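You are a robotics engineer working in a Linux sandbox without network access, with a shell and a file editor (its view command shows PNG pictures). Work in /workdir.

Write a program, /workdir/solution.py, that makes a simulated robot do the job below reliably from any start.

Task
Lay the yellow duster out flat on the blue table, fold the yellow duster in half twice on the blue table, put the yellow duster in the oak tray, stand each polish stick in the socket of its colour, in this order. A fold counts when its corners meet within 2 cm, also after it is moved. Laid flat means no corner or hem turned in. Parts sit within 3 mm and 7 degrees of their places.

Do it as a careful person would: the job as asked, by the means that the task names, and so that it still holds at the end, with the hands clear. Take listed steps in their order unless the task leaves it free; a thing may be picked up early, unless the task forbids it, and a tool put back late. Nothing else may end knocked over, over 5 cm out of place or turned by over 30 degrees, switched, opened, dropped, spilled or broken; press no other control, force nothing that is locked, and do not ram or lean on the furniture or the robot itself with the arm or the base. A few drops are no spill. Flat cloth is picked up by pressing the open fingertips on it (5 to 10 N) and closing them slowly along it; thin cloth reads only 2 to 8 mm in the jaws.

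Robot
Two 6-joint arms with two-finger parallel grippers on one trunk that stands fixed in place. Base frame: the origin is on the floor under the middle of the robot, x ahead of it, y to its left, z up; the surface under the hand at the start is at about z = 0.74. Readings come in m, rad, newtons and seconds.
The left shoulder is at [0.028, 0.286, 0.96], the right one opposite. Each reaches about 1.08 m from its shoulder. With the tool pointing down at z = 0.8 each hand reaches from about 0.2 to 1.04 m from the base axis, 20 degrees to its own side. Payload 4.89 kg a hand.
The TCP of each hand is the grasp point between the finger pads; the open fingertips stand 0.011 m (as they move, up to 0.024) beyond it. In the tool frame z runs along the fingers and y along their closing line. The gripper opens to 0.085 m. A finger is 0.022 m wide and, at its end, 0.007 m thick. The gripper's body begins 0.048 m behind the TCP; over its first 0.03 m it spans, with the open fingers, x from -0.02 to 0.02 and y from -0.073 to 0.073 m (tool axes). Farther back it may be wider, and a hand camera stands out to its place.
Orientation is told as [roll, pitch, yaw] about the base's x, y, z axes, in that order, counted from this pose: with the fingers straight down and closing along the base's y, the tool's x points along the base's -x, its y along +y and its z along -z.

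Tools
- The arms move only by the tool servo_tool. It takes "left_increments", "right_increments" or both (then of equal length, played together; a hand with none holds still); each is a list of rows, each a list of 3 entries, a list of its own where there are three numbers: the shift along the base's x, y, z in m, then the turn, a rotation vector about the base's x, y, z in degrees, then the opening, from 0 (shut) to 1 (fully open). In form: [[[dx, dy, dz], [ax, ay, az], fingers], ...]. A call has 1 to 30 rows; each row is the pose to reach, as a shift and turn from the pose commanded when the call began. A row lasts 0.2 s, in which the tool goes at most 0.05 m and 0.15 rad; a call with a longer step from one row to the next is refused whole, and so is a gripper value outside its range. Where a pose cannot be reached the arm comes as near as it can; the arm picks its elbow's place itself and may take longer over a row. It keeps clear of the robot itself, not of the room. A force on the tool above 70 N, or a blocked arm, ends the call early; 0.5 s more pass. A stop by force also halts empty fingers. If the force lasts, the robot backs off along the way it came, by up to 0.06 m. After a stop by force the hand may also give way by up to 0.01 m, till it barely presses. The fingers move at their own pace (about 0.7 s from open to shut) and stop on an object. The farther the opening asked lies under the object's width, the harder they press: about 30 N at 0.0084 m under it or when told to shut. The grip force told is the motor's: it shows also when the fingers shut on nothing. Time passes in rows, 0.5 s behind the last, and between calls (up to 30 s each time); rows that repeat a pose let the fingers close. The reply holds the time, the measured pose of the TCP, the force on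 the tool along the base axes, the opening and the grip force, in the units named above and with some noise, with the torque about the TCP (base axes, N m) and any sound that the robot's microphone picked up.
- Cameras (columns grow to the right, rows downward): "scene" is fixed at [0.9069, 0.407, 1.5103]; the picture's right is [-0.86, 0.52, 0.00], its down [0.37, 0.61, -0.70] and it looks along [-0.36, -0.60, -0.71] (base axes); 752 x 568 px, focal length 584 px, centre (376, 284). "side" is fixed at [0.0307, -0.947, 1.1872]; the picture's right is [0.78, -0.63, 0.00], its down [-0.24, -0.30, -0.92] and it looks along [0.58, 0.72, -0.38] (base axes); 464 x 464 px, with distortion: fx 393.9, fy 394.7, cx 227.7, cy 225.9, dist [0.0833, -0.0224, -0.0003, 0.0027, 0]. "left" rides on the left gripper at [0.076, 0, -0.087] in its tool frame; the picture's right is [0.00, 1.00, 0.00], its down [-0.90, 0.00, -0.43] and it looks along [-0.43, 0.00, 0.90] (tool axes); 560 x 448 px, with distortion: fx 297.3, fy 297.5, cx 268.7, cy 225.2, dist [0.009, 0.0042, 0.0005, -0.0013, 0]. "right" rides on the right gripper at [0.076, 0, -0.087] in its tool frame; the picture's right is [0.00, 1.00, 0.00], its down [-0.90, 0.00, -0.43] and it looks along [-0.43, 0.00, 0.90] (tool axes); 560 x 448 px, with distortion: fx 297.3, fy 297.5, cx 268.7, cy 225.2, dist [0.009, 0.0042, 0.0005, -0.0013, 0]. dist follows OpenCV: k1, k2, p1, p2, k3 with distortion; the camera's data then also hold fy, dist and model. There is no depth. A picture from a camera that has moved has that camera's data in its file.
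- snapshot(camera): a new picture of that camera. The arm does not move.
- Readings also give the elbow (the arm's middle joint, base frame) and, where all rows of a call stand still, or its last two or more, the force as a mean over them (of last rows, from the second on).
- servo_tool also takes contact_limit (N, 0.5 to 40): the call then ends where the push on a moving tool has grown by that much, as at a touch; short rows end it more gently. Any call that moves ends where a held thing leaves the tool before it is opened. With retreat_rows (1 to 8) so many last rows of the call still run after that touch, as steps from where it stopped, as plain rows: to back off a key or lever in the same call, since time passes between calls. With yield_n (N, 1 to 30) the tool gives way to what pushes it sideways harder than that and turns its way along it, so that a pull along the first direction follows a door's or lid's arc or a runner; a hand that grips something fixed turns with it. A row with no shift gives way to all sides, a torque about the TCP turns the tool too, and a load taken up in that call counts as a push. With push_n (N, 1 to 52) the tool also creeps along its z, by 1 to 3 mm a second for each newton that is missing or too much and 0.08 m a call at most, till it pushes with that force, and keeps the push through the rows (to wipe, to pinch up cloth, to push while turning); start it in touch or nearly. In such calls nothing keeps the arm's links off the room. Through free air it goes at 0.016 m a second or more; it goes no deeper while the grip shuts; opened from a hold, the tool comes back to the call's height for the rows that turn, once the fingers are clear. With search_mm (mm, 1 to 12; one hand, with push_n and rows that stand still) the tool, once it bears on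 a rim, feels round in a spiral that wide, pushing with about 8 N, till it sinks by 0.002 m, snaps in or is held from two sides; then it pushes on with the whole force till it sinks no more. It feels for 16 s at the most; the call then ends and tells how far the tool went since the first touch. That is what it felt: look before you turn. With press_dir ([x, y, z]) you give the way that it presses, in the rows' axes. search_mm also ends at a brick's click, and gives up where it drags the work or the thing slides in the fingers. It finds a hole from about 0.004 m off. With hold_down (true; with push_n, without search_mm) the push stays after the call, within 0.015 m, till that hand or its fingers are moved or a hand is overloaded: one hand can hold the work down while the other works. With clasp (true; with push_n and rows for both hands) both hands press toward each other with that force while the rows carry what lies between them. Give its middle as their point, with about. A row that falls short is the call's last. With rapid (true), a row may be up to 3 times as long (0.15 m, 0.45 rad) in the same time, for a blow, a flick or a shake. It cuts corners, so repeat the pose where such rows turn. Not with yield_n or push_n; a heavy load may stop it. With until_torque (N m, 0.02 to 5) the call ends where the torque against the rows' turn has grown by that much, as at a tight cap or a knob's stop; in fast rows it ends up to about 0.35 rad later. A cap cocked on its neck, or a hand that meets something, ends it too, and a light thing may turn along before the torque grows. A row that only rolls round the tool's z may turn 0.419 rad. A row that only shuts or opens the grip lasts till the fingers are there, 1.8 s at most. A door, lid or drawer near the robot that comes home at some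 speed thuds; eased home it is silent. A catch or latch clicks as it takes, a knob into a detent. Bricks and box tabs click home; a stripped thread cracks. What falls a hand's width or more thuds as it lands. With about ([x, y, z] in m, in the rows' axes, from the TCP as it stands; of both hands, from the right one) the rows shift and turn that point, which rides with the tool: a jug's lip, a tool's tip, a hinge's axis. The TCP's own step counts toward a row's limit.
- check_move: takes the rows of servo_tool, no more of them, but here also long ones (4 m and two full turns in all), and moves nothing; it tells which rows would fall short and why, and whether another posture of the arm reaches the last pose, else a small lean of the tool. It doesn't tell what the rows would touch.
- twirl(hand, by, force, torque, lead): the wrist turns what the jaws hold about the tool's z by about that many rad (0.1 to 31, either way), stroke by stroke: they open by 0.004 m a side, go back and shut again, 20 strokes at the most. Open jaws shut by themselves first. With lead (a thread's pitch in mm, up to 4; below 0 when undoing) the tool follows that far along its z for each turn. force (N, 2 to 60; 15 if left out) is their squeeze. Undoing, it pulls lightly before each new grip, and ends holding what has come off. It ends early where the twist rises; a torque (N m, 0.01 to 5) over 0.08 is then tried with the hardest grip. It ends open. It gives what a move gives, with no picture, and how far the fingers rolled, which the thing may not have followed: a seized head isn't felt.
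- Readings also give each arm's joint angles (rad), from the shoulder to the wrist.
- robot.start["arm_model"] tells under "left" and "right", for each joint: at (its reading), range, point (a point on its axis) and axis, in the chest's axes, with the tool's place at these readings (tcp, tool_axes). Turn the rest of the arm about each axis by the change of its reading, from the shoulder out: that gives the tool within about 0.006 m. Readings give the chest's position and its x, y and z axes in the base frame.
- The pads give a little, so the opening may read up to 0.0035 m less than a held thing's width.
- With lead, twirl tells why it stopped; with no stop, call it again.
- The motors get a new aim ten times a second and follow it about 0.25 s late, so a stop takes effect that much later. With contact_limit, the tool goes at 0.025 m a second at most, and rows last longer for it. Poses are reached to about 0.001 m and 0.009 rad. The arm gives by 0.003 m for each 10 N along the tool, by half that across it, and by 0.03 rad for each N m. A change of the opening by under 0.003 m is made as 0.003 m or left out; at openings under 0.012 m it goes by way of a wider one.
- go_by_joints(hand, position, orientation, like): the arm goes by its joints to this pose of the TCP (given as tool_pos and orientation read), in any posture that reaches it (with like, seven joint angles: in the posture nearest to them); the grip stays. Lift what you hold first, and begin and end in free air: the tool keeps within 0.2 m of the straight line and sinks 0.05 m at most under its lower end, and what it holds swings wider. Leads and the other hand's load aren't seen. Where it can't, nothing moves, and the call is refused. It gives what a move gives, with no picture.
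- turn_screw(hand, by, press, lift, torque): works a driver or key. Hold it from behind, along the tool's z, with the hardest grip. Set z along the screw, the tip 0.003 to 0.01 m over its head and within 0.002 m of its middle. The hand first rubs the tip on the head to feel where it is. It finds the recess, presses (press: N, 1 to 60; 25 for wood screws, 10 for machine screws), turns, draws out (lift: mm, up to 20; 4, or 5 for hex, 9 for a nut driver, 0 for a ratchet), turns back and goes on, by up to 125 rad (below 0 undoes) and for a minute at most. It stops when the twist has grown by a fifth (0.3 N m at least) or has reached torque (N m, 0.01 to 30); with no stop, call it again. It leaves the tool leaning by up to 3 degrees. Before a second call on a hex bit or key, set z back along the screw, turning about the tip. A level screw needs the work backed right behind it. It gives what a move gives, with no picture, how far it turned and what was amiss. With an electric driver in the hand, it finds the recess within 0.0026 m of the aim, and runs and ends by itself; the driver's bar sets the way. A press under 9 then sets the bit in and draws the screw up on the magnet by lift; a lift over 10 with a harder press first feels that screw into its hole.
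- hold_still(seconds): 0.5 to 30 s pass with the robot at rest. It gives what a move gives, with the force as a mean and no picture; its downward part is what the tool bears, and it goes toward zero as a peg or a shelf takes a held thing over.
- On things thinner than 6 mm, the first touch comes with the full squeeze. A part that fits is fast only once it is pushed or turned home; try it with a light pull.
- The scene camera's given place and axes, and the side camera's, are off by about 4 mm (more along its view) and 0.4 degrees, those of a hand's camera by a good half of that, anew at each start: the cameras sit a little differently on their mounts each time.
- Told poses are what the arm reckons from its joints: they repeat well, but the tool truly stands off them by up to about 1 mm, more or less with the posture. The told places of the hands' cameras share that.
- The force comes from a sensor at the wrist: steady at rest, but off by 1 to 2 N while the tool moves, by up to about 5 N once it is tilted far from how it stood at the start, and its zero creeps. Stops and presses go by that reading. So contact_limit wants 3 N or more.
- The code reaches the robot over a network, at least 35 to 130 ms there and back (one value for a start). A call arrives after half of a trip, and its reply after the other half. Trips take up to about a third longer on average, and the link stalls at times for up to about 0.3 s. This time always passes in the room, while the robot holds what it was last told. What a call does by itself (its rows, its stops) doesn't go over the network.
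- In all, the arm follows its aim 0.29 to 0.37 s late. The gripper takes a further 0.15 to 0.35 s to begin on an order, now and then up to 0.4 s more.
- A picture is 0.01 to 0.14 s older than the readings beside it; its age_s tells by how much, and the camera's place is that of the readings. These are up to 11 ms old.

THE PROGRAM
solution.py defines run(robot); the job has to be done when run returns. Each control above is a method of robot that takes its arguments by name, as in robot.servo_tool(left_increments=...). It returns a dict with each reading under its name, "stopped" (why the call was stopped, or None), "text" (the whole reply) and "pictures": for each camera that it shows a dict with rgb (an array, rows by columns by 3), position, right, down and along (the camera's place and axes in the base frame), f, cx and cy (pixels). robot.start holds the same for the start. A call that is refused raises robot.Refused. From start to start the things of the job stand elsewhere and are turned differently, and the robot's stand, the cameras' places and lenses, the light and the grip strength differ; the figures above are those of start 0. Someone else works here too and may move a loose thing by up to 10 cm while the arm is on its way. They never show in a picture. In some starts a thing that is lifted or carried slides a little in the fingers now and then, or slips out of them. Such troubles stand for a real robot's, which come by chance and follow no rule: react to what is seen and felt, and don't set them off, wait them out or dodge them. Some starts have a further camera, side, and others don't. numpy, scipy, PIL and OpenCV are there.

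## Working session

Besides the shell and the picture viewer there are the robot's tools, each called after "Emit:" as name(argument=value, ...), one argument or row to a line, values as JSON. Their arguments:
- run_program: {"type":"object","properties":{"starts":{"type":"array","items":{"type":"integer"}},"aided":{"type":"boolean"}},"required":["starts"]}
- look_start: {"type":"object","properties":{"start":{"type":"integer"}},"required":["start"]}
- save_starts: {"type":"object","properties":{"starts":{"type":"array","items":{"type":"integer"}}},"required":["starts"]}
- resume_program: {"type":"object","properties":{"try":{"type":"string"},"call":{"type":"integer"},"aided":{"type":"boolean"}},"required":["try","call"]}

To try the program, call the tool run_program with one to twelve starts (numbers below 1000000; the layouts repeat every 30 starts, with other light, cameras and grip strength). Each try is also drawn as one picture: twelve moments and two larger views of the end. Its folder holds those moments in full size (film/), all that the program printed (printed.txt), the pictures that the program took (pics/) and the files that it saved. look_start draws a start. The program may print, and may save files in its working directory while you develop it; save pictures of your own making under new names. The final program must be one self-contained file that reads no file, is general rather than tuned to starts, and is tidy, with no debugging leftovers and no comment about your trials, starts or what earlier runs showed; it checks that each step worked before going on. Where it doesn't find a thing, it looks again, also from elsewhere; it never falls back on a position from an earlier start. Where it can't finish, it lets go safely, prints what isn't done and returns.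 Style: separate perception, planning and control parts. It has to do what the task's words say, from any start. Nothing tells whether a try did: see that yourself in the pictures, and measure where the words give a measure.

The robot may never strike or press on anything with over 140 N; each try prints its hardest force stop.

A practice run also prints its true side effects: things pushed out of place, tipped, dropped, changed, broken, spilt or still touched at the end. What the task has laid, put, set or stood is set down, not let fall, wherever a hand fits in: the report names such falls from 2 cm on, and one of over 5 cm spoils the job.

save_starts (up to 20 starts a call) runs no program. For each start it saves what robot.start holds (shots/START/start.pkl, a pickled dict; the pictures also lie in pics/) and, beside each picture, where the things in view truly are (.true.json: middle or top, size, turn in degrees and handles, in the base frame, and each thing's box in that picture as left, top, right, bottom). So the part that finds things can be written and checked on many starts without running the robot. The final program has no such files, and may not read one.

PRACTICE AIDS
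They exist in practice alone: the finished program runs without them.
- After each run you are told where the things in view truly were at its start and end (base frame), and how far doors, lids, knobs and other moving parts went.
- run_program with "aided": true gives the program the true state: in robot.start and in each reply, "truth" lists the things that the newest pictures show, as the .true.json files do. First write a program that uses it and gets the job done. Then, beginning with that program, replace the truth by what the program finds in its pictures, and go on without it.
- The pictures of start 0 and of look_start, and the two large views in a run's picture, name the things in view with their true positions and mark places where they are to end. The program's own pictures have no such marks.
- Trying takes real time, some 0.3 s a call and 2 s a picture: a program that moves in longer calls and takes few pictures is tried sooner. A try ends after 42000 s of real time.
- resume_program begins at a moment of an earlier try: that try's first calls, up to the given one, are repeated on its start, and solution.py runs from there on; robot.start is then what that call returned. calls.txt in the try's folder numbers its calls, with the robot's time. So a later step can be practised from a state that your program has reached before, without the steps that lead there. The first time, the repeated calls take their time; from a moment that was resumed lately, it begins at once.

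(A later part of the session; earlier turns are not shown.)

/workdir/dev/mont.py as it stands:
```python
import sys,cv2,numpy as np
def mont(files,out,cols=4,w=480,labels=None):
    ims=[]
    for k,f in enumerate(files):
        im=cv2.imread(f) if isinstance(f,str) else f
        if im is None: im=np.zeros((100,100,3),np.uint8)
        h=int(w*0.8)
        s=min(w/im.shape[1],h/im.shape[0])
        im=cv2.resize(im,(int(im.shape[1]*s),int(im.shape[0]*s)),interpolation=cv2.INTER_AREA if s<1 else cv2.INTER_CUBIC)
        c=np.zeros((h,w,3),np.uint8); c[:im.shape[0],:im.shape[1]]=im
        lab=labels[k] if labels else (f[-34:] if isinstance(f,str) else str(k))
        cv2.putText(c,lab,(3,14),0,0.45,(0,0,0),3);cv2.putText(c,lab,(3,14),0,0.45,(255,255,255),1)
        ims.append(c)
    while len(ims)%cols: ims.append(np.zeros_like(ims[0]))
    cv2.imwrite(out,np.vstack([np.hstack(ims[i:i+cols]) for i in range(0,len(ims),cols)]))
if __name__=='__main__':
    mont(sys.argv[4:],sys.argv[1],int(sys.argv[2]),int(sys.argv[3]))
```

Emit:
resume_program(
  try="010_start1",
  call=79,
  aided=true,
)

```text
start 1: the program ran to its end; ended at 337 s after 88 calls; force stops 0; side effects: none; picture: runs/011_start1/film.png
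truly, at the start (base frame, m): yellow duster middle [0.486, 0.227, 0.758], its own corners [[0.535, 0.279, 0.741], [0.533, 0.14, 0.741], [0.447, 0.232, 0.782], [0.448, 0.306, 0.741]], 35% lying open; blue table top [0.648, -0.055, 0.74], turned -90.0 degrees; duster tray top [0.464, -0.326, 0.745], turned -95.0 degrees; red polish stick middle [0.619, 0.07, 0.77], turned -119.0 degrees; white polish stick middle [0.634, 0.364, 0.77], turned -109.0 degrees; green polish stick middle [0.709, 0.196, 0.77], turned -141.0 degrees; blue polish stick middle [0.727, 0.38, 0.77], turned 157.0 degrees; oak tray middle [0.464, -0.326, 0.754], turned -95.0 degrees; polish stick stand middle [0.638, -0.345, 0.754], turned -90.0 degrees
truly, at the end (base frame, m): yellow duster middle [0.62, 0.13, 0.744], its own corners [[0.733, -0.02, 0.741], [0.717, 0.229, 0.741], [0.478, 0.27, 0.741], [0.491, -0.008, 0.741]], 79% lying open; blue table top [0.648, -0.055, 0.74], turned -90.0 degrees; duster tray top [0.464, -0.326, 0.745], turned -95.0 degrees; red polish stick middle [0.578, 0.51, 0.77], turned -87.0 degrees; white polish stick middle [0.438, 0.51, 0.77], turned -103.0 degrees; green polish stick middle [0.508, 0.51, 0.77], turned -123.0 degrees; oak tray middle [0.464, -0.326, 0.754], turned -95.0 degrees
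```

```bash
cd /workdir; d=$(ls -d runs/* | tail -1); echo $d; cut -c1-200 $d/log.txt; python3 dev/mont.py v/a.jpg 5 340 $d/s*.png
```

```text
runs/011_start1
[176.9|  56] 0 0.034 6 0.005 pressed 5.07 [-0.08, 0.0, 0.01] 0.765 shut 3.5s 0.0 29.5 6.39 open F 5.27 0.764
[189.1| 113] 1 0.034 10 0.005 pressed 8.64 [-0.12, -0.02, 0.0] 0.764 shut 2.9s 0.007 32.0 10.32 open F 7.89 0.764
[204.1| 186] 2 0.046 6 0.005 pressed 5.1 [-0.07, 0.0, 0.01] 0.763 shut 5.4s 0.002 35.6 6.37 open F 2.9 0.763
[219.0| 273] 3 0.046 10 0.005 pressed 9.13 [-0.16, -0.03, -0.02] 0.763 shut 4.2s 0.002 32.4 10.78 open F 7.19 0.762
[231.7| 336] 4 0.034 3 0.005 pressed 2.6 [-0.08, -0.07, 0.02] 0.765 shut 2.9s 0.0 28.7 3.13 open F 1.86 0.764
[244.3| 392] 5 0.026 8 0.004 pressed 7.11 [-0.09, -0.08, -0.02] 0.765 shut 3.1s 0.0 29.2 8.06 open F 7.13 0.765
[257.4| 446] 6 0.034 8 0.003 pressed 7.14 [-0.11, 0.04, 0.0] 0.764 shut 3.3s 0.0 21.1 8.3 open F 6.95 0.764
[275.5| 544] 7 0.06 6 0.008 pressed 5.14 [-0.06, -0.06, 0.0] 0.76 shut 8.1s 0.002 13.2 6.69 open F 2.29 0.759
[288.7| 608] 8 0.034 14 0.005 pressed 12.91 [0.04, 0.08, 0.06] 0.764 shut 3.7s 0.0 29.5 13.99 open F 12.07 0.764
[304.2| 700] 9 0.046 8 0.05 pressed 7.14 [-0.09, -0.03, -0.02] 0.763 shut 5.9s 0.004 4.9 8.63 open F 4.82 0.762
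[320.3| 774] 10 0.034 7 0.007 pressed 6.06 [-0.06, -0.12, 0.04] 0.764 shut 6.7s 0.0 1.7 6.82 open F 5.98 0.764
[334.0| 840] 11 0.04 5 0.004 pressed 3.9 [0.04, -0.08, 0.0] 0.764 shut 3.3s 0.002 31.8 5.45 open F 3.09 0.764
[337.2| 851] end ([[0.733, -0.02, 0.741], [0.717, 0.229, 0.741], [0.478, 0.27, 0.741], [0.491, -0.008, 0.741]], 0.79, 0.759)
[337.2| 851]   sides [0.242, 0.25, 0.242, 0.278]
```

View /workdir/v/a.jpg

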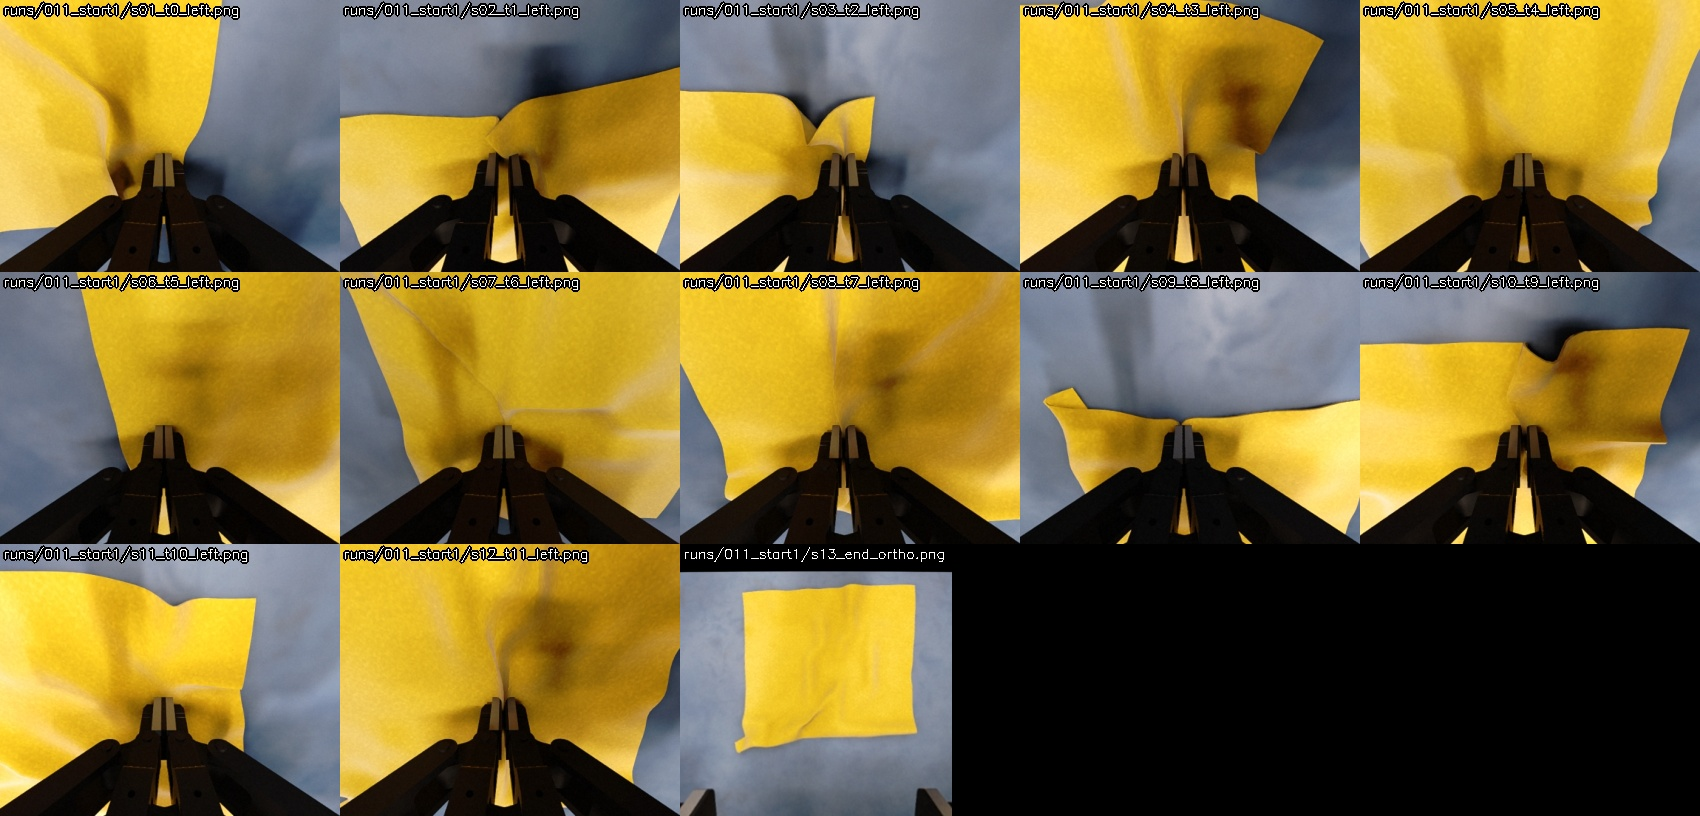

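```bash
cd /workdir; ls dev runs; wc -l dev/*.py; cat dev/lib0.py
```

```text
dev:
__pycache__
e1.py
e2.py
e3.py
e4.py
e5.py
e6.py
e7.py
lib0.py
lst.py
mont.py
variant

runs:
003_start0
004_start0
004_start30
004_start60
004_start90
005_start0
005_start1
005_start12
005_start17
005_start21
005_start4
005_start5
005_start7
006_start1
007_start1
008_start0
008_start30
009_start1
010_start1
011_start1
   20 dev/e1.py
   20 dev/e2.py
   22 dev/e3.py
   24 dev/e4.py
   17 dev/e5.py
   29 dev/e6.py
   16 dev/e7.py
  221 dev/lib0.py
   13 dev/lst.py
   17 dev/mont.py
  399 total
import numpy as np, cv2, time, os, json, pickle
from scipy.spatial.transform import Rotation as Rot
R0=np.diag([-1.,1.,-1.]); TZ=0.74
def toolR(rpy): return Rot.from_euler('xyz',rpy).as_matrix()@R0
def yawR(yaw,pitch=0,roll=0): return toolR([roll,pitch,yaw])
def rot(axis,a):
    axis=np.array(axis,float); return Rot.from_rotvec(axis/np.linalg.norm(axis)*a).as_matrix()
def unit(v): v=np.array(v,float); return v/np.linalg.norm(v)
def tip(w): return 0.011+np.sqrt(0.05715**2-(w/2-0.0055)**2)-0.0436
def wrap(a,p=2*np.pi): return (a+p/2)%p-p/2
def P(xy,z): return np.array([xy[0],xy[1],z])
def startno(): return int(os.getcwd().split('start')[-1].split('_')[0])
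class Cam:
    def __init__(s,p):
        s.rgb=p['rgb']; s.o=np.array(p['position'],float)
        M=np.array([p['right'],p['down'],p['along']],float); u,_,vt=np.linalg.svd(M); s.M=u@vt
        s.K=np.array([[p['f'],0,p['cx']],[0,p.get('fy',p['f']),p['cy']],[0,0,1.]]); s.d=np.array(p.get('dist',np.zeros(5)),float)
    def project(s,X):
        c=(np.asarray(X,float)-s.o)@s.M.T; z=np.maximum(c[...,2],1e-3); x=c[...,0]/z;y=c[...,1]/z
        k1,k2,p1,p2,k3=s.d; r=np.minimum(x*x+y*y,2.5); g=1+r*(k1+r*(k2+r*k3))
        return np.stack([s.K[0,0]*(x*g+2*p1*x*y+p2*(r+2*x*x))+s.K[0,2], s.K[1,1]*(y*g+p1*(r+2*y*y)+2*p2*x*y)+s.K[1,2]],-1)
    def rays(s,uv):
        n=cv2.undistortPoints(np.asarray(uv,float).reshape(-1,1,2),s.K,s.d).reshape(-1,2)
        return np.c_[n,np.ones(len(n))]@s.M
    def plane(s,uv,z):
        r=s.rays(uv); return s.o+r*((z-s.o[2])/r[:,2])[:,None]
    def ortho(s,c,half,res=0.001,z=TZ,img=None):
        n=int(round(2*half/res)); g=(np.arange(n)+.5)*res-half
        X,Y=np.meshgrid(c[0]+g,c[1]+g,indexing='ij')
        uv=s.project(np.stack([X,Y,np.full_like(X,z)],-1)).astype(np.float32)
        return cv2.remap(s.rgb if img is None else img,uv[...,0],uv[...,1],cv2.INTER_LINEAR)
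def loadcam(f):
    d=json.load(open(f[:-4]+'.json')); d['rgb']=cv2.imread(f)[...,::-1].copy(); return Cam(d)
def yellow(rgb):
    f=cv2.GaussianBlur(rgb.astype(np.float32),(0,0),0.7)+2; r,g,b=f[...,0],f[...,1],f[...,2]
    return ((b<0.5*g)&(g>0.6*r)&(r>0.85*g)&(r>35))|((b<0.2*r)&(g>0.3*r)&(r>g)&(r>35))
class Bot:
    def __init__(s,robot):
        s.robot=robot; s.r=dict(robot.start); s.truth=robot.start.get('truth'); s.t0=time.time()
        s.g={h:float(np.clip(s.r[h+'_grip_width']/0.085,0,1)) for h in('left','right')}
        for h in s.g:
            if s.r[h+'_finger_force']>5: s.g[h]=0.
        s.nsnap=0
    def pos(s,h): return np.array(s.r[h+'_tool_pos'])
    def R(s,h): return toolR(s.r[h+'_orientation'])
    def F(s,h): return np.array(s.r.get(h+'_mean force',s.r[h+'_ft_force']))
    def w(s,h): return s.r[h+'_grip_width']
    def thing(s,name):
        tr=s.truth
        for t in (tr['things'] if isinstance(tr,dict) else tr or []):
            if t['name']==name: return t
    def cloth(s): return s.thing('yellow duster')
    def oc(s): return np.array(s.cloth()['own_corners'])
    def say(s,*a): print('[%5.1f|%4d]'%(s.r['t'],time.time()-s.t0),*a,flush=True)
    def show(s,tag=''):
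        c=s.cloth(); s.say(tag,c and (c['own_corners'],c['lies_open'],c['top_z']))
    def take(s,r):
        s.r=r; s.truth=r.get('truth',s.truth)
        if r['stopped']: s.say('STOP',r['stopped'][:110])
        return r
    def snap(s,c,tag=None):
        r=s.robot.snapshot(camera=c); s.truth=r.get('truth',s.truth); cam=Cam(r['pictures'][c])
        if tag:
            s.nsnap+=1; d={k:(v.tolist() if isinstance(v,np.ndarray) else v) for k,v in r['pictures'][c].items() if k!='rgb'}; d['cloth']=s.cloth()
            n='s%02d_%s_%s'%(s.nsnap,tag,c); cv2.imwrite(n+'.png',cam.rgb[...,::-1]); json.dump(d,open(n+'.json','w'))
        return cam
    def play(s,paths,**kw):
        n=max(len(p) for p in paths.values())
        paths={h:list(p)+[p[-1]]*(n-len(p)) for h,p in paths.items()}
        for i in range(0,n,30):
            a={}
            for h,p in paths.items():
                p0,Ra=s.pos(h),s.R(h)
                a[h+'_increments']=[[(np.array(q)-p0).tolist(),np.degrees(Rot.from_matrix(R@Ra.T).as_rotvec()).tolist(),float(g)] for q,R,g in p[i:i+30]]
                s.g[h]=p[min(i+29,n-1)][2]
            r=s.take(s.robot.servo_tool(**a,**kw))
            if r['stopped']: break
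        return r
    def go(s,ways,speed=0.2,**kw):
        """ways: hand -> list of (p,R[,g]) waypoints (equal counts)"""
        cur={h:(s.pos(h),s.R(h),s.g[h]) for h in ways}; paths={h:[] for h in ways}
        for k in range(len(next(iter(ways.values())))):
            seg={};n=1
            for h,w in ways.items():
                p,R=w[k][0],w[k][1]; g=w[k][2] if len(w[k])>2 else cur[h][2]
                p=np.array(p,float); R=cur[h][1] if R is None else R
                rv=Rot.from_matrix(R@cur[h][1].T).as_rotvec(); seg[h]=(p,R,g,rv)
                n=max(n,int(np.ceil(np.linalg.norm(p-cur[h][0])/min(0.046,speed*0.2))),int(np.ceil(np.linalg.norm(rv)/0.135)))
            for h,(p,R,g,rv) in seg.items():
                paths[h]+=[(cur[h][0]+(p-cur[h][0])*j/n,Rot.from_rotvec(rv*j/n).as_matrix()@cur[h][1],g) for j in range(1,n+1)]
                cur[h]=(p,R,g)
        return s.play(paths,**kw)
    def mv(s,h,p,R=None,g=None,speed=0.23,**kw):
        return s.go({h:[(p,R,s.g[h] if g is None else g)]},speed,**kw)
    def grip(s,gs):
        return s.play({h:[(s.pos(h),s.R(h),g)] for h,g in gs.items()})
    def pinch(s,hands,push=7,rows=6,lead=2):
        paths={h:[(s.pos(h),s.R(h),g) for g in [s.g[h]]*lead+list(np.linspace(s.g[h],0,rows+1)[1:])+[0,0]] for h in hands}
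        r=s.play(paths,push_n=push)
        s.say('pinch',[(h,s.w(h),s.r[h+'_finger_force'],s.pos(h).tolist(),s.F(h).tolist()) for h in hands]); return r
    def look(s,h,c,height=0.5,tag=None,yaw=0):
        R=yawR(yaw,np.radians(11)); cam=P(c,TZ+height)
        s.mv(h,cam-R@np.array([0.076,0,-0.087]),R,1.0)
        return s.snap(h,tag)
def corner_dir(cam,xy,rad=0.03):
    m=cam.ortho(xy,0.05,img=yellow(cam.rgb).astype(np.uint8)*255)>127
    g=(np.arange(100)+.5)*.001-.05; X,Y=np.meshgrid(g,g,indexing='ij'); k=m&(np.hypot(X,Y)<rad)
    return unit([X[k].mean(),Y[k].mean()])

LOG=open('log.txt','a') if 'runs' in os.getcwd() else None
def _say(s,*a):
    print('[%5.1f|%4d]'%(s.r['t'],time.time()-s.t0),*[np.round(x,3).tolist() if isinstance(x,(np.ndarray,float)) else x for x in a],file=LOG,flush=True)
Bot.say=_say
def guarded(f):
    def run(robot):
        import traceback
        try: f(robot)
        except Exception: print(traceback.format_exc()[-700:],file=LOG,flush=True)
    return run
BASE={'left':np.array([0.06,0.42,0.96]),'right':np.array([0.06,-0.42,0.96])}; OFF={'left':-0.134,'right':0.134}
def margin(h,p,R):
    a=R[:,2]; W=np.array(p)-0.242*a-BASE[h]; r=np.hypot(W[0],W[1])
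    if r<0.2: return -1
    pan=np.arctan2(W[1],W[0])-np.arcsin(OFF[h]/r); e=np.array([np.cos(pan),np.sin(pan),0]); n=np.array([-e[1],e[0],0])
    m=np.cross(a,n); sn=np.linalg.norm(m); m/=sn; Q=W-0.1*m
    d=np.hypot(Q@e,Q[2]); return min(0.817-d,d-0.22,sn-0.3)
def lean(h,tp,R,w=0.0,need=0.02,axis=None,most=70):
    """pose with the fingertips at tp, leaning out as little as needed"""
    if axis is None:
        e=unit(P(np.array(tp)-BASE[h],0)); axes=[np.array([e[1],-e[0],0])]
    else: axes=[axis,-axis]
    for t in range(0,most+1):
        for ax in axes:
            Rt=rot(ax,np.radians(t))@R; p=np.array(tp)-tip(w)*Rt[:,2]
            if margin(h,p,Rt)>need: return p,Rt
    return None
def _pinch(s,hands,push=7):
    w0=min(s.g[h] for h in hands)*0.085
    steps=[w for w in np.arange(w0-0.007,0.0125,-0.007)]
    paths={h:[(s.pos(h),s.R(h),g) for g in [s.g[h]]*3+[w/0.085 for w in steps]+[0,0,0]] for h in hands}
    s.play(paths,push_n=push)
    for i in range(3):
        if all(s.r[h+'_finger_force']>15 for h in hands): break
        s.take(s.robot.hold_still(seconds=0.5))
    s.say('pinch',i,[(h,s.w(h),s.r[h+'_finger_force'],s.pos(h).tolist(),s.F(h).tolist()) for h in hands])
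Bot.pinch=_pinch
def _tips(s,ways,speed=0.15,**kw):
    """ways: hand -> [(tip point, yaw)], sampled finely and leaned as needed"""
    n=len(next(iter(ways.values()))); out={h:[] for h in ways}
    for h,w in ways.items():
        for q,yaw in w:
            out[h].append(lean(h,q,yawR(yaw)))
    return s.go(out,speed,**kw)
Bot.tips=_tips
def yaw_of(R): return np.arctan2(-R[1,0],-R[0,0])
def _park(s,h): s.go({h:[(P(s.pos(h),max(s.pos(h)[2],0.95)),None),([0.42,0.55 if h=='left' else -0.55,1.1],R0)]},0.23)
Bot.park=_park
def _look(s,h,c,height=0.5,tag=None,yaw=0):
    for t in range(11,60,2):
        e=unit(P(np.array(c)[:2]-BASE[h][:2],0)); R=rot([e[1],-e[0],0],np.radians(t-11))@yawR(yaw,np.radians(11))
        d=R@unit([-0.195,0,0.98]); p=P(c,TZ)-d*height-R@np.array([0.076,0,-0.087])
        if margin(h,p,R)>0.02: break
    s.mv(h,p,R,1.0); return s.snap(h,tag)
Bot.look=_look
def clear_sticks(b):
    tb=np.array(b.thing('blue table')['top']); k=0
    st=[b.thing(c+' polish stick') for c in('red','white','green','blue')]
    st=[np.array(t['centre']) for t in st if t]; st.sort(key=lambda p:-p[1])
    for p in st:
        dst=np.array([tb[0]-0.28+0.07*k,tb[1]+0.565]); k+=1
        e=p[:2]-BASE['left'][:2]; yaw=np.arctan2(e[1],e[0])
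        r=lean('left',P(p,0.772),yawR(yaw),0.026)
        if r is None: continue
        q,R=r; off=q-P(p,0); up=np.array([0,0,0.075]); Rz=rot([0,0,1],-yaw)
        b.go({'left':[(q+up,R,0.55),(q,R,0.55)]},0.23); b.grip({'left':0})
        d=P(dst,0)+Rz@off
        b.go({'left':[(q+up,R),(d+up,Rz@R),(d+[0,0,0.001],Rz@R)]},0.23); b.grip({'left':0.55}); b.mv('left',d+up)
def ang(v): return np.arctan2(v[1],v[0])
def dirv(a): return np.array([np.cos(a),np.sin(a)])
def _down(s,spec,w=0.03,tilt=None):
    """spec: hand -> (xy, yaw). bring open tips to just above the cloth"""
    hi={};lo={}
    for h,(q,yaw) in spec.items():
        R=yawR(yaw)
        if tilt and h in tilt: R=rot(R[:,1],tilt[h])@R
        p,R=lean(h,P(q,TZ+0.004+0.011*abs(R[2,0])),R,w,axis=R[:,1]); lo[h]=[(p+[0,0,0.08],R,w/0.085),(p,R,w/0.085)]
    s.go(lo,0.23)
Bot.down=_down
def _tippos(s,h): return s.pos(h)+tip(s.w(h))*s.R(h)[:,2]
Bot.tippos=_tippos
def _pinch2(s,hands,push=6,step=0.005):
    w0=min(s.g[h] for h in hands)*0.085; t=s.r['t']
    steps=[w for w in np.arange(w0-step,0.0135,-step)]
    def rows(hs,ws): s.play({h:[(s.pos(h),s.R(h),w/0.085) for w in ws] for h in hs},push_n=push)
    rows(hands,[w0]*5+steps+[0,0])
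    out=[(s.w(h),s.r[h+'_finger_force']) for h in hands]
    for i in range(3):
        weak=[h for h in hands if s.r[h+'_finger_force']<15]
        if not weak: break
        for h in weak: rows([h],[s.w(h)+0.0035,0,0])
        out+=[(s.w(h),s.r[h+'_finger_force']) for h in weak]
    s.say('pinch %.1fs'%(s.r['t']-t),out)
    return all(s.w(h)>0.001 for h in hands)
Bot.pinch=_pinch2
def perp(v): return np.array([-v[1],v[0]])
def tipslerp(b,ways,speed=0.15,**kw):
    """ways: hand -> [(tip point, R)]"""
    return b.go({h:[lean(h,q,R) for q,R in w] for h,w in ways.items()},speed,**kw)
def outward_yaw(closing,out):
    """yaw whose closing line is `closing` and whose camera stands toward `out`"""
    a=ang(closing)-np.pi/2
    return wrap(a if -dirv(a)@out>=0 else a+np.pi)
def unpinch(b,outs,w=0.04,push=3):
    hs=list(outs)
    b.play({h:[(b.pos(h),b.R(h),0)]*5 for h in hs},push_n=push)
    b.play({h:[(b.pos(h)+P(outs[h],0)*ww/2,b.R(h),ww/0.085) for ww in np.linspace(0.014,w,5)] for h in hs},push_n=push)
    b.say('unpinched',[(b.w(h),b.F(h).tolist(),b.pos(h)[2]) for h in hs])
    b.go({h:[(b.pos(h)+[0,0,0.07],None)] for h in hs},0.15)
def cornerpics(b,tag,c,h='left'):
    cam=b.look(h,c,0.42); o=cam.ortho(c,0.22,0.0008); b.nsnap+=1; cv2.imwrite('s%02d_%s_ortho.png'%(b.nsnap,tag),o[...,::-1]); b.show(tag)
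    oc=b.oc(); b.say('  sides',np.linalg.norm(oc-np.roll(oc,1,0),axis=1))
```

```bash
cd /workdir; cat dev/e6.py; cat dev/e7.py; cat dev/e3.py; cat dev/e2.py; nproc; free -g
```

```text
from lib0 import *
def relay(b,i,j,style,C):
    oc=b.oc()[:,:2]
    if oc[i][1]<oc[j][1]: i,j=j,i
    e=unit(oc[i]-oc[j]); n=perp(e); n*=np.sign(n@(oc.mean(0)-oc[i])); w=0.034
    spec={};outs={}
    for h,k,ein in(('left',oc[i],-e),('right',oc[j],e)):
        if style=='A': q=k+ein*(0.005+w/2)+n*0.014; cl=ein; cam=np.array([-1.,0])
        if style=='B': q=k+n*(0.005+w/2)+ein*0.014; cl=n; cam=-ein
        if style=='C': u=unit(ein+n); q=k+u*0.03; cl=unit(ein-n); cam=-ein
        if style=='D': u=unit(ein+n); q=k+u*(0.010+w/2); cl=u; cam=-ein
        spec[h]=(q,outward_yaw(cl,cam)); outs[h]=-cl if style!='C' else 0*cl
    b.down(spec,w); ok=b.pinch(['left','right'])
    if not ok:
        b.grip({'left':.4,'right':.4}); b.go({h:[(b.pos(h)+[0,0,0.07],None)] for h in spec}); b.park('right'); return
    m=np.array([np.sign(-n[0]),0.]); turn=wrap(ang(m)-ang(-n)); d=np.linalg.norm(spec['left'][0]-spec['right'][0])-(w if style=='A' else 0.6*w if style in'CD' else 0)*0+0.0
    d={'A':d-0.006,'B':d-0.002,'C':d-0.008,'D':d-0.004}[style]
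    Rs={h:rot([0,0,1],turn)@b.R(h) for h in spec}; sg={'left':1,'right':-1}
    def at(s,z): return {h:(P(C+m*s+np.array([0,sg[h]*d/2]),TZ+z),Rs[h]) for h in spec}
    def run(pts,speed): tipslerp(b,{h:[p[h] for p in pts] for h in spec},speed)
    run([{h:(b.tippos(h)+[0,0,0.05],b.R(h)) for h in spec},at(-0.13,0.33)],0.15); b.snap('scene','hang'+style); b.say('hang',b.F('left'),b.F('right'),b.w('left'),b.w('right'))
    run([at(-0.16,0.29),at(-0.12,0.24),at(0.11,0.03),at(0.135,0.025),at(0.135,0.006)],0.12); b.snap('left','laid'+style)
    unpinch(b,{h:(rot([0,0,1],turn)@P(outs[h],0))[:2] for h in spec}); b.park('right')
    cornerpics(b,style,C)
@guarded
def run(robot):
    b=Bot(robot); b.take(robot.hold_still(seconds=0.5)); b.snap('left'); C=np.array([0.58,0.1])
    st={0:'AB',1:'CD'}[int(open('/workdir/dev/variant').read())]
    relay(b,2,3,st[0],C); relay(b,0,1,st[1],C)
from lib0 import *
@guarded
def run(robot):
    b=Bot(robot); b.take(robot.hold_still(seconds=0.5)); b.snap('left'); h='left'
    def rows(ws,**kw): b.play({h:[(b.pos(h),b.R(h),w/0.085) for w in ws]},**kw)
    tests=[(34,6,5),(34,10,5),(46,6,5),(46,10,5),(34,3,5),(26,8,4),(34,8,3.2),(60,6,8),(34,14,5),(46,8,50),(34,7,7),(40,5,4)]
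    spots=[(0.2,0.15),(0.5,0.15),(0.8,0.15),(0.2,0.42),(0.5,0.42),(0.8,0.42),(0.2,0.7),(0.5,0.7),(0.8,0.7),(0.35,0.28),(0.65,0.28),(0.35,0.56)]
    for i,((w,push,step),(s,t)) in enumerate(zip(tests,spots)):
        w/=1000; step/=1000; oc=b.oc()[:,:2]; q=oc[2]+(oc[3]-oc[2])*s+(oc[1]-oc[2])*t
        b.down({h:(q,0 if i%2 else np.pi/2)},w)
        rows([w]*10,push_n=push); F=b.F(h)[2]; T=b.r[h+'_ft_torque']; z=b.pos(h)[2]; t0=b.r['t']
        rows(list(np.arange(w-step,0.0135,-step))+[0,0],push_n=push); out=(b.w(h),b.r[h+'_finger_force'],b.F(h)[2]); dt=b.r['t']-t0; b.snap(h,'t%d'%i)
        rows([0.02,0.03,w+0.004],push_n=push)
        b.say(i,w,push,step,'pressed',F,T,z,'shut %.1fs'%dt,*out,'open F',b.F(h)[2],b.pos(h)[2])
        b.mv(h,b.pos(h)+[0,0,0.06]); b.snap(h)
    cornerpics(b,'end',[0.63,0.11])
from lib0 import *
@guarded
def run(robot):
    b=Bot(robot); b.take(robot.hold_still(seconds=0.5)); cam=b.snap('right','a'); b.show('start')
    oc=b.oc(); k=oc[0][:2]; e=unit(oc[1][:2]-k); u=corner_dir(cam,k); n=np.array([-e[1],e[0]]); n*=np.sign(n@u)
    w=0.036; q=k+e*0.016+n*(0.004+w/2); yr=ang(e)
    b.say('yaw',yr)
    b.down({'right':(q,yr)},w); b.snap('right','down'); b.pinch(['right']); b.snap('right','pinched')
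    A=b.tippos('left'); B=b.tippos('right'); yl=yaw_of(b.R('left')); yc=0.12; x0=0.40
    b.say(A,B,np.linalg.norm(A-B))
    d=0.24
    b.tips({'left':[(A+[0,0,0.08],yl),([x0+.08,yc+d/2,1.08],-np.pi/2)],'right':[(B+[0,0,0.08],yr),([x0+.08,yc-d/2,1.08],np.pi/2)]}); b.show('up'); b.snap('scene','up')
    for d in (0.25,0.26,0.27,0.28,0.29):
        b.tips({'left':[([x0+.08,yc+d/2,1.08],-np.pi/2)]*4,'right':[([x0+.08,yc-d/2,1.08],np.pi/2)]*4})
        b.say(d,b.F('left'),b.F('right'),b.w('left'),b.w('right'),b.pos('left')-b.pos('right')); b.snap('scene','d%d'%(d*100)); b.show()
        if abs(b.F('left')[1]-b.F('right')[1])>5: break
    d-=0.01
    path=[(x0,1.06)]+[(x0+t,1.02-t) for t in (0.0,0.13,0.265)]+[(x0+0.33,0.748)]
    b.tips({'left':[([x,yc+d/2,z],-np.pi/2) for x,z in path],'right':[([x,yc-d/2,z],np.pi/2) for x,z in path]},0.12); b.show('laid'); b.snap('scene','laid');b.snap('left','laid');b.snap('right','laid')
    b.grip({'left':0.3,'right':0.3}); b.snap('left','open');b.snap('right','open')
    b.go({h:[(b.pos(h)+[0.03,0,0.0],None),(b.pos(h)+[0.03,0,0.08],None)] for h in('left','right')},0.1); b.show('free')
    b.park('right'); b.look('left',[x0+0.2,yc],0.5,'end'); b.show('end')
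from lib0 import *
@guarded
def run(robot):
    b=Bot(robot); n=startno(); b.park('right'); b.snap('scene')
    tb=np.array(b.thing('blue table')['top']); tr=np.array(b.thing('oak tray')['centre'])
    clear_sticks(b); b.snap('scene'); b.say('CLEARED')
    c=np.array(b.cloth()['centre'])
    C=np.array([tb[0]-0.11,max(tr[1]+0.36,min(0,tb[1]+0.2))]); b.say('C',C)
    cam=b.look('left',c,0.35,'top'); b.show('start')
    k=b.oc()[1][:2]; u=corner_dir(cam,k); w=0.03
    q=k+u*(0.008+w/2); yaw=wrap(np.arctan2(u[1],u[0])-np.pi/2,np.pi); R=yawR(yaw)
    b.go({'left':[(P(q,0.85),R,w/0.085),(P(q,TZ+tip(w)+0.002),R)]})
    b.pinch(['left']); b.snap('left','pinched')
    d=unit([0.0,1.0]) ; s0=C-d*0.17
    y2=wrap(np.arctan2(-d[1],-d[0])-np.arctan2(u[1],u[0])+yaw); b.say('yaw',yaw,y2)
    if abs(y2)>2.2: y2=wrap(y2,np.pi)
    b.tips({'left':[(P(q,0.85),yaw),(P(c,1.17),yaw),(P(s0,1.17),y2)]}); b.show('hang'); b.snap('scene','hang')
    b.tips({'left':[(P(s0+d*t,1.14-t),y2) for t in np.linspace(0,0.39,8)]},0.12); b.show('laid')
    cam=b.look('right',C-d*0.05,0.45,'held'); b.park('right')
    b.grip({'left':0.4}); b.mv('left',b.pos('left')+[0,0,0.06]); b.look('left',C,0.5,'end'); b.show('end')
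2
               total        used        free      shared  buff/cache   available
Mem:               3           0           3           0           0           3
Swap:              0           0           0
```

View /workdir/start0/pics/000_scene.png

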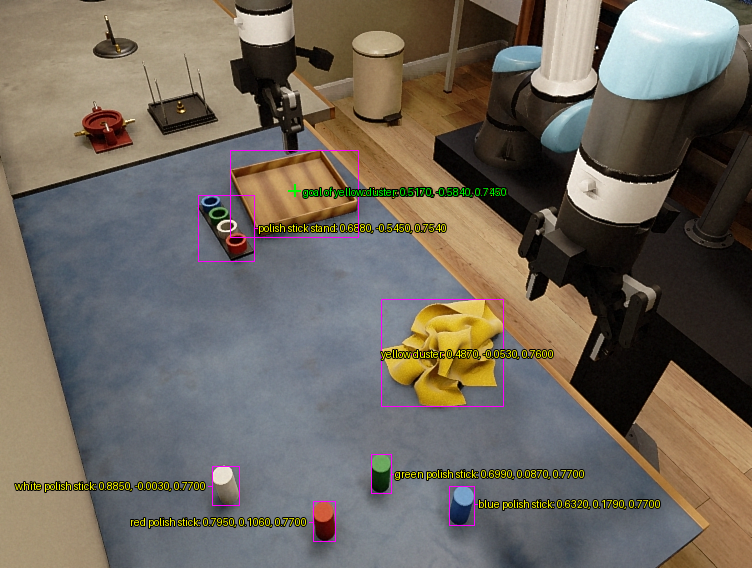

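```bash
cd /workdir; ls runs/009_start1 runs/010_start1 runs/011_start1; cat runs/010_start1/log.txt; cat runs/011_start1/log.txt; cat shots/0/pics/*scene.true.json | head -c 3500; cat dev/mont.py
```

```text
runs/009_start1:
calls.txt
film
film.png
log.txt
pics
printed.txt
s01_a_right.json
s01_a_right.png
s02_down_right.json
s02_down_right.png
s03_pinched_right.json
s03_pinched_right.png
s04_up_scene.json
s04_up_scene.png
s05_d25_scene.json
s05_d25_scene.png
s06_d26_scene.json
s06_d26_scene.png
s07_d27_scene.json
s07_d27_scene.png
s08_laid_scene.json
s08_laid_scene.png
s09_laid_left.json
s09_laid_left.png
s10_laid_right.json
s10_laid_right.png
s11_open_left.json
s11_open_left.png
s12_open_right.json
s12_open_right.png
s13_end_left.json
s13_end_left.png
solution.py

runs/010_start1:
calls.txt
film
film.png
log.txt
pics
printed.txt
s01_hangB_scene.json
s01_hangB_scene.png
s02_laidB_left.json
s02_laidB_left.png
s03_B_ortho.png
solution.py

runs/011_start1:
calls.txt
film
film.png
log.txt
pics
printed.txt
s01_t0_left.json
s01_t0_left.png
s02_t1_left.json
s02_t1_left.png
s03_t2_left.json
s03_t2_left.png
s04_t3_left.json
s04_t3_left.png
s05_t4_left.json
s05_t4_left.png
s06_t5_left.json
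s06_t5_left.png
s07_t6_left.json
s07_t6_left.png
s08_t7_left.json
s08_t7_left.png
s09_t8_left.json
s09_t8_left.png
s10_t9_left.json
s10_t9_left.png
s11_t10_left.json
s11_t10_left.png
s12_t11_left.json
s12_t11_left.png
s13_end_ortho.png
solution.py
[121.6|  32] pinch 4.8s [(0.0, 28.5), (0.0, 28.9)]
[143.0| 146] pinch 9.8s [(0.002, 36.4), (0.0043, 4.6), (0.0023, 35.6)]
[146.7| 171] hang [-0.8, 0.6, -1.2] [-0.2, -0.3, 0.9] 0.002 0.002
[155.2| 226] unpinched [(0.0396, [-0.5, 0.6, 0.2], np.float64(0.7691)), (0.0403, [-0.7, -0.3, 0.3], np.float64(0.767))]
[163.8| 246] B ([[0.757, -0.024, 0.741], [0.719, 0.223, 0.742], [0.494, 0.255, 0.741], [0.519, -0.038, 0.741]], 0.83, 0.759)
[163.8| 246]   sides [0.238, 0.25, 0.227, 0.294]
[176.9|  56] 0 0.034 6 0.005 pressed 5.07 [-0.08, 0.0, 0.01] 0.765 shut 3.5s 0.0 29.5 6.39 open F 5.27 0.764
[189.1| 113] 1 0.034 10 0.005 pressed 8.64 [-0.12, -0.02, 0.0] 0.764 shut 2.9s 0.007 32.0 10.32 open F 7.89 0.764
[204.1| 186] 2 0.046 6 0.005 pressed 5.1 [-0.07, 0.0, 0.01] 0.763 shut 5.4s 0.002 35.6 6.37 open F 2.9 0.763
[219.0| 273] 3 0.046 10 0.005 pressed 9.13 [-0.16, -0.03, -0.02] 0.763 shut 4.2s 0.002 32.4 10.78 open F 7.19 0.762
[231.7| 336] 4 0.034 3 0.005 pressed 2.6 [-0.08, -0.07, 0.02] 0.765 shut 2.9s 0.0 28.7 3.13 open F 1.86 0.764
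[244.3| 392] 5 0.026 8 0.004 pressed 7.11 [-0.09, -0.08, -0.02] 0.765 shut 3.1s 0.0 29.2 8.06 open F 7.13 0.765
[257.4| 446] 6 0.034 8 0.003 pressed 7.14 [-0.11, 0.04, 0.0] 0.764 shut 3.3s 0.0 21.1 8.3 open F 6.95 0.764
[275.5| 544] 7 0.06 6 0.008 pressed 5.14 [-0.06, -0.06, 0.0] 0.76 shut 8.1s 0.002 13.2 6.69 open F 2.29 0.759
[288.7| 608] 8 0.034 14 0.005 pressed 12.91 [0.04, 0.08, 0.06] 0.764 shut 3.7s 0.0 29.5 13.99 open F 12.07 0.764
[304.2| 700] 9 0.046 8 0.05 pressed 7.14 [-0.09, -0.03, -0.02] 0.763 shut 5.9s 0.004 4.9 8.63 open F 4.82 0.762
[320.3| 774] 10 0.034 7 0.007 pressed 6.06 [-0.06, -0.12, 0.04] 0.764 shut 6.7s 0.0 1.7 6.82 open F 5.98 0.764
[334.0| 840] 11 0.04 5 0.004 pressed 3.9 [0.04, -0.08, 0.0] 0.764 shut 3.3s 0.002 31.8 5.45 open F 3.09 0.764
[337.2| 851] end ([[0.733, -0.02, 0.741], [0.717, 0.229, 0.741], [0.478, 0.27, 0.741], [0.491, -0.008, 0.741]], 0.79, 0.759)
[337.2| 851]   sides [0.242, 0.25, 0.242, 0.278]
{"time_s": 0.0, "things": [{"name": "yellow duster", "centre": [0.487, -0.053, 0.76], "corners": [[0.359, -0.105, 0.747], [0.574, -0.115, 0.741], [0.578, 0.005, 0.742], [0.454, 0.042, 0.741]], "top_z": 0.808, "own_corners": [[0.517, 0.044, 0.742], [0.574, -0.115, 0.741], [0.405, -0.068, 0.77], [0.454, 0.042, 0.741]], "lies_open": 0.35, "box": [381, 299, 503, 406]}, {"name": "blue table", "top": [0.698, -0.255, 0.74], "size": [1.21, 0.68], "yaw": -90.0}, {"name": "duster tray", "top": [0.517, -0.584, 0.745], "size": [0.21, 0.21], "yaw": -97.0}, {"name": "red polish stick", "centre": [0.795, 0.106, 0.77], "size": [0.026, 0.026, 0.06], "yaw": 141.0, "tilt": 0, "foot_top_z": [0.74, 0.8], "box": [313, 501, 335, 541]}, {"name": "white polish stick", "centre": [0.885, -0.003, 0.77], "size": [0.026, 0.026, 0.06], "yaw": 74.0, "tilt": 0, "foot_top_z":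 [0.74, 0.8], "box": [212, 466, 239, 505]}, {"name": "green polish stick", "centre": [0.699, 0.087, 0.77], "size": [0.026, 0.026, 0.06], "yaw": -125.0, "tilt": 0, "foot_top_z": [0.74, 0.8], "box": [371, 454, 391, 493]}, {"name": "blue polish stick", "centre": [0.632, 0.179, 0.77], "size": [0.026, 0.026, 0.06], "yaw": -30.0, "tilt": 0, "foot_top_z": [0.74, 0.8], "box": [449, 486, 474, 525]}, {"name": "polish stick stand", "centre": [0.688, -0.545, 0.754], "size": [0.194, 0.048, 0.028], "yaw": -90.0, "tilt": 0, "foot_top_z": [0.74, 0.768], "box": [198, 195, 254, 261]}, {"name": "oak tray", "centre": [0.517, -0.584, 0.754], "size": [0.22, 0.22, 0.028], "yaw": -97.0, "tilt": 0, "foot_top_z": [0.74, 0.768], "box": [230, 150, 358, 237]}]}import sys,cv2,numpy as np
def mont(files,out,cols=4,w=480,labels=None):
    ims=[]
    for k,f in enumerate(files):
        im=cv2.imread(f) if isinstance(f,str) else f
        if im is None: im=np.zeros((100,100,3),np.uint8)
        h=int(w*0.8)
        s=min(w/im.shape[1],h/im.shape[0])
        im=cv2.resize(im,(int(im.shape[1]*s),int(im.shape[0]*s)),interpolation=cv2.INTER_AREA if s<1 else cv2.INTER_CUBIC)
        c=np.zeros((h,w,3),np.uint8); c[:im.shape[0],:im.shape[1]]=im
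        lab=labels[k] if labels else (f[-34:] if isinstance(f,str) else str(k))
        cv2.putText(c,lab,(3,14),0,0.45,(0,0,0),3);cv2.putText(c,lab,(3,14),0,0.45,(255,255,255),1)
        ims.append(c)
    while len(ims)%cols: ims.append(np.zeros_like(ims[0]))
    cv2.imwrite(out,np.vstack([np.hstack(ims[i:i+cols]) for i in range(0,len(ims),cols)]))
if __name__=='__main__':
    mont(sys.argv[4:],sys.argv[1],int(sys.argv[2]),int(sys.argv[3]))
```

```bash
cd /workdir; python3 dev/mont.py v/a.jpg 3 560 runs/009_start1/s08_laid_scene.png runs/009_start1/s13_end_left.png runs/010_start1/s01_hangB_scene.png runs/010_start1/s02_laidB_left.png runs/010_start1/s03_B_ortho.png runs/011_start1/s13_end_ortho.png
```

```text
(no output)
```

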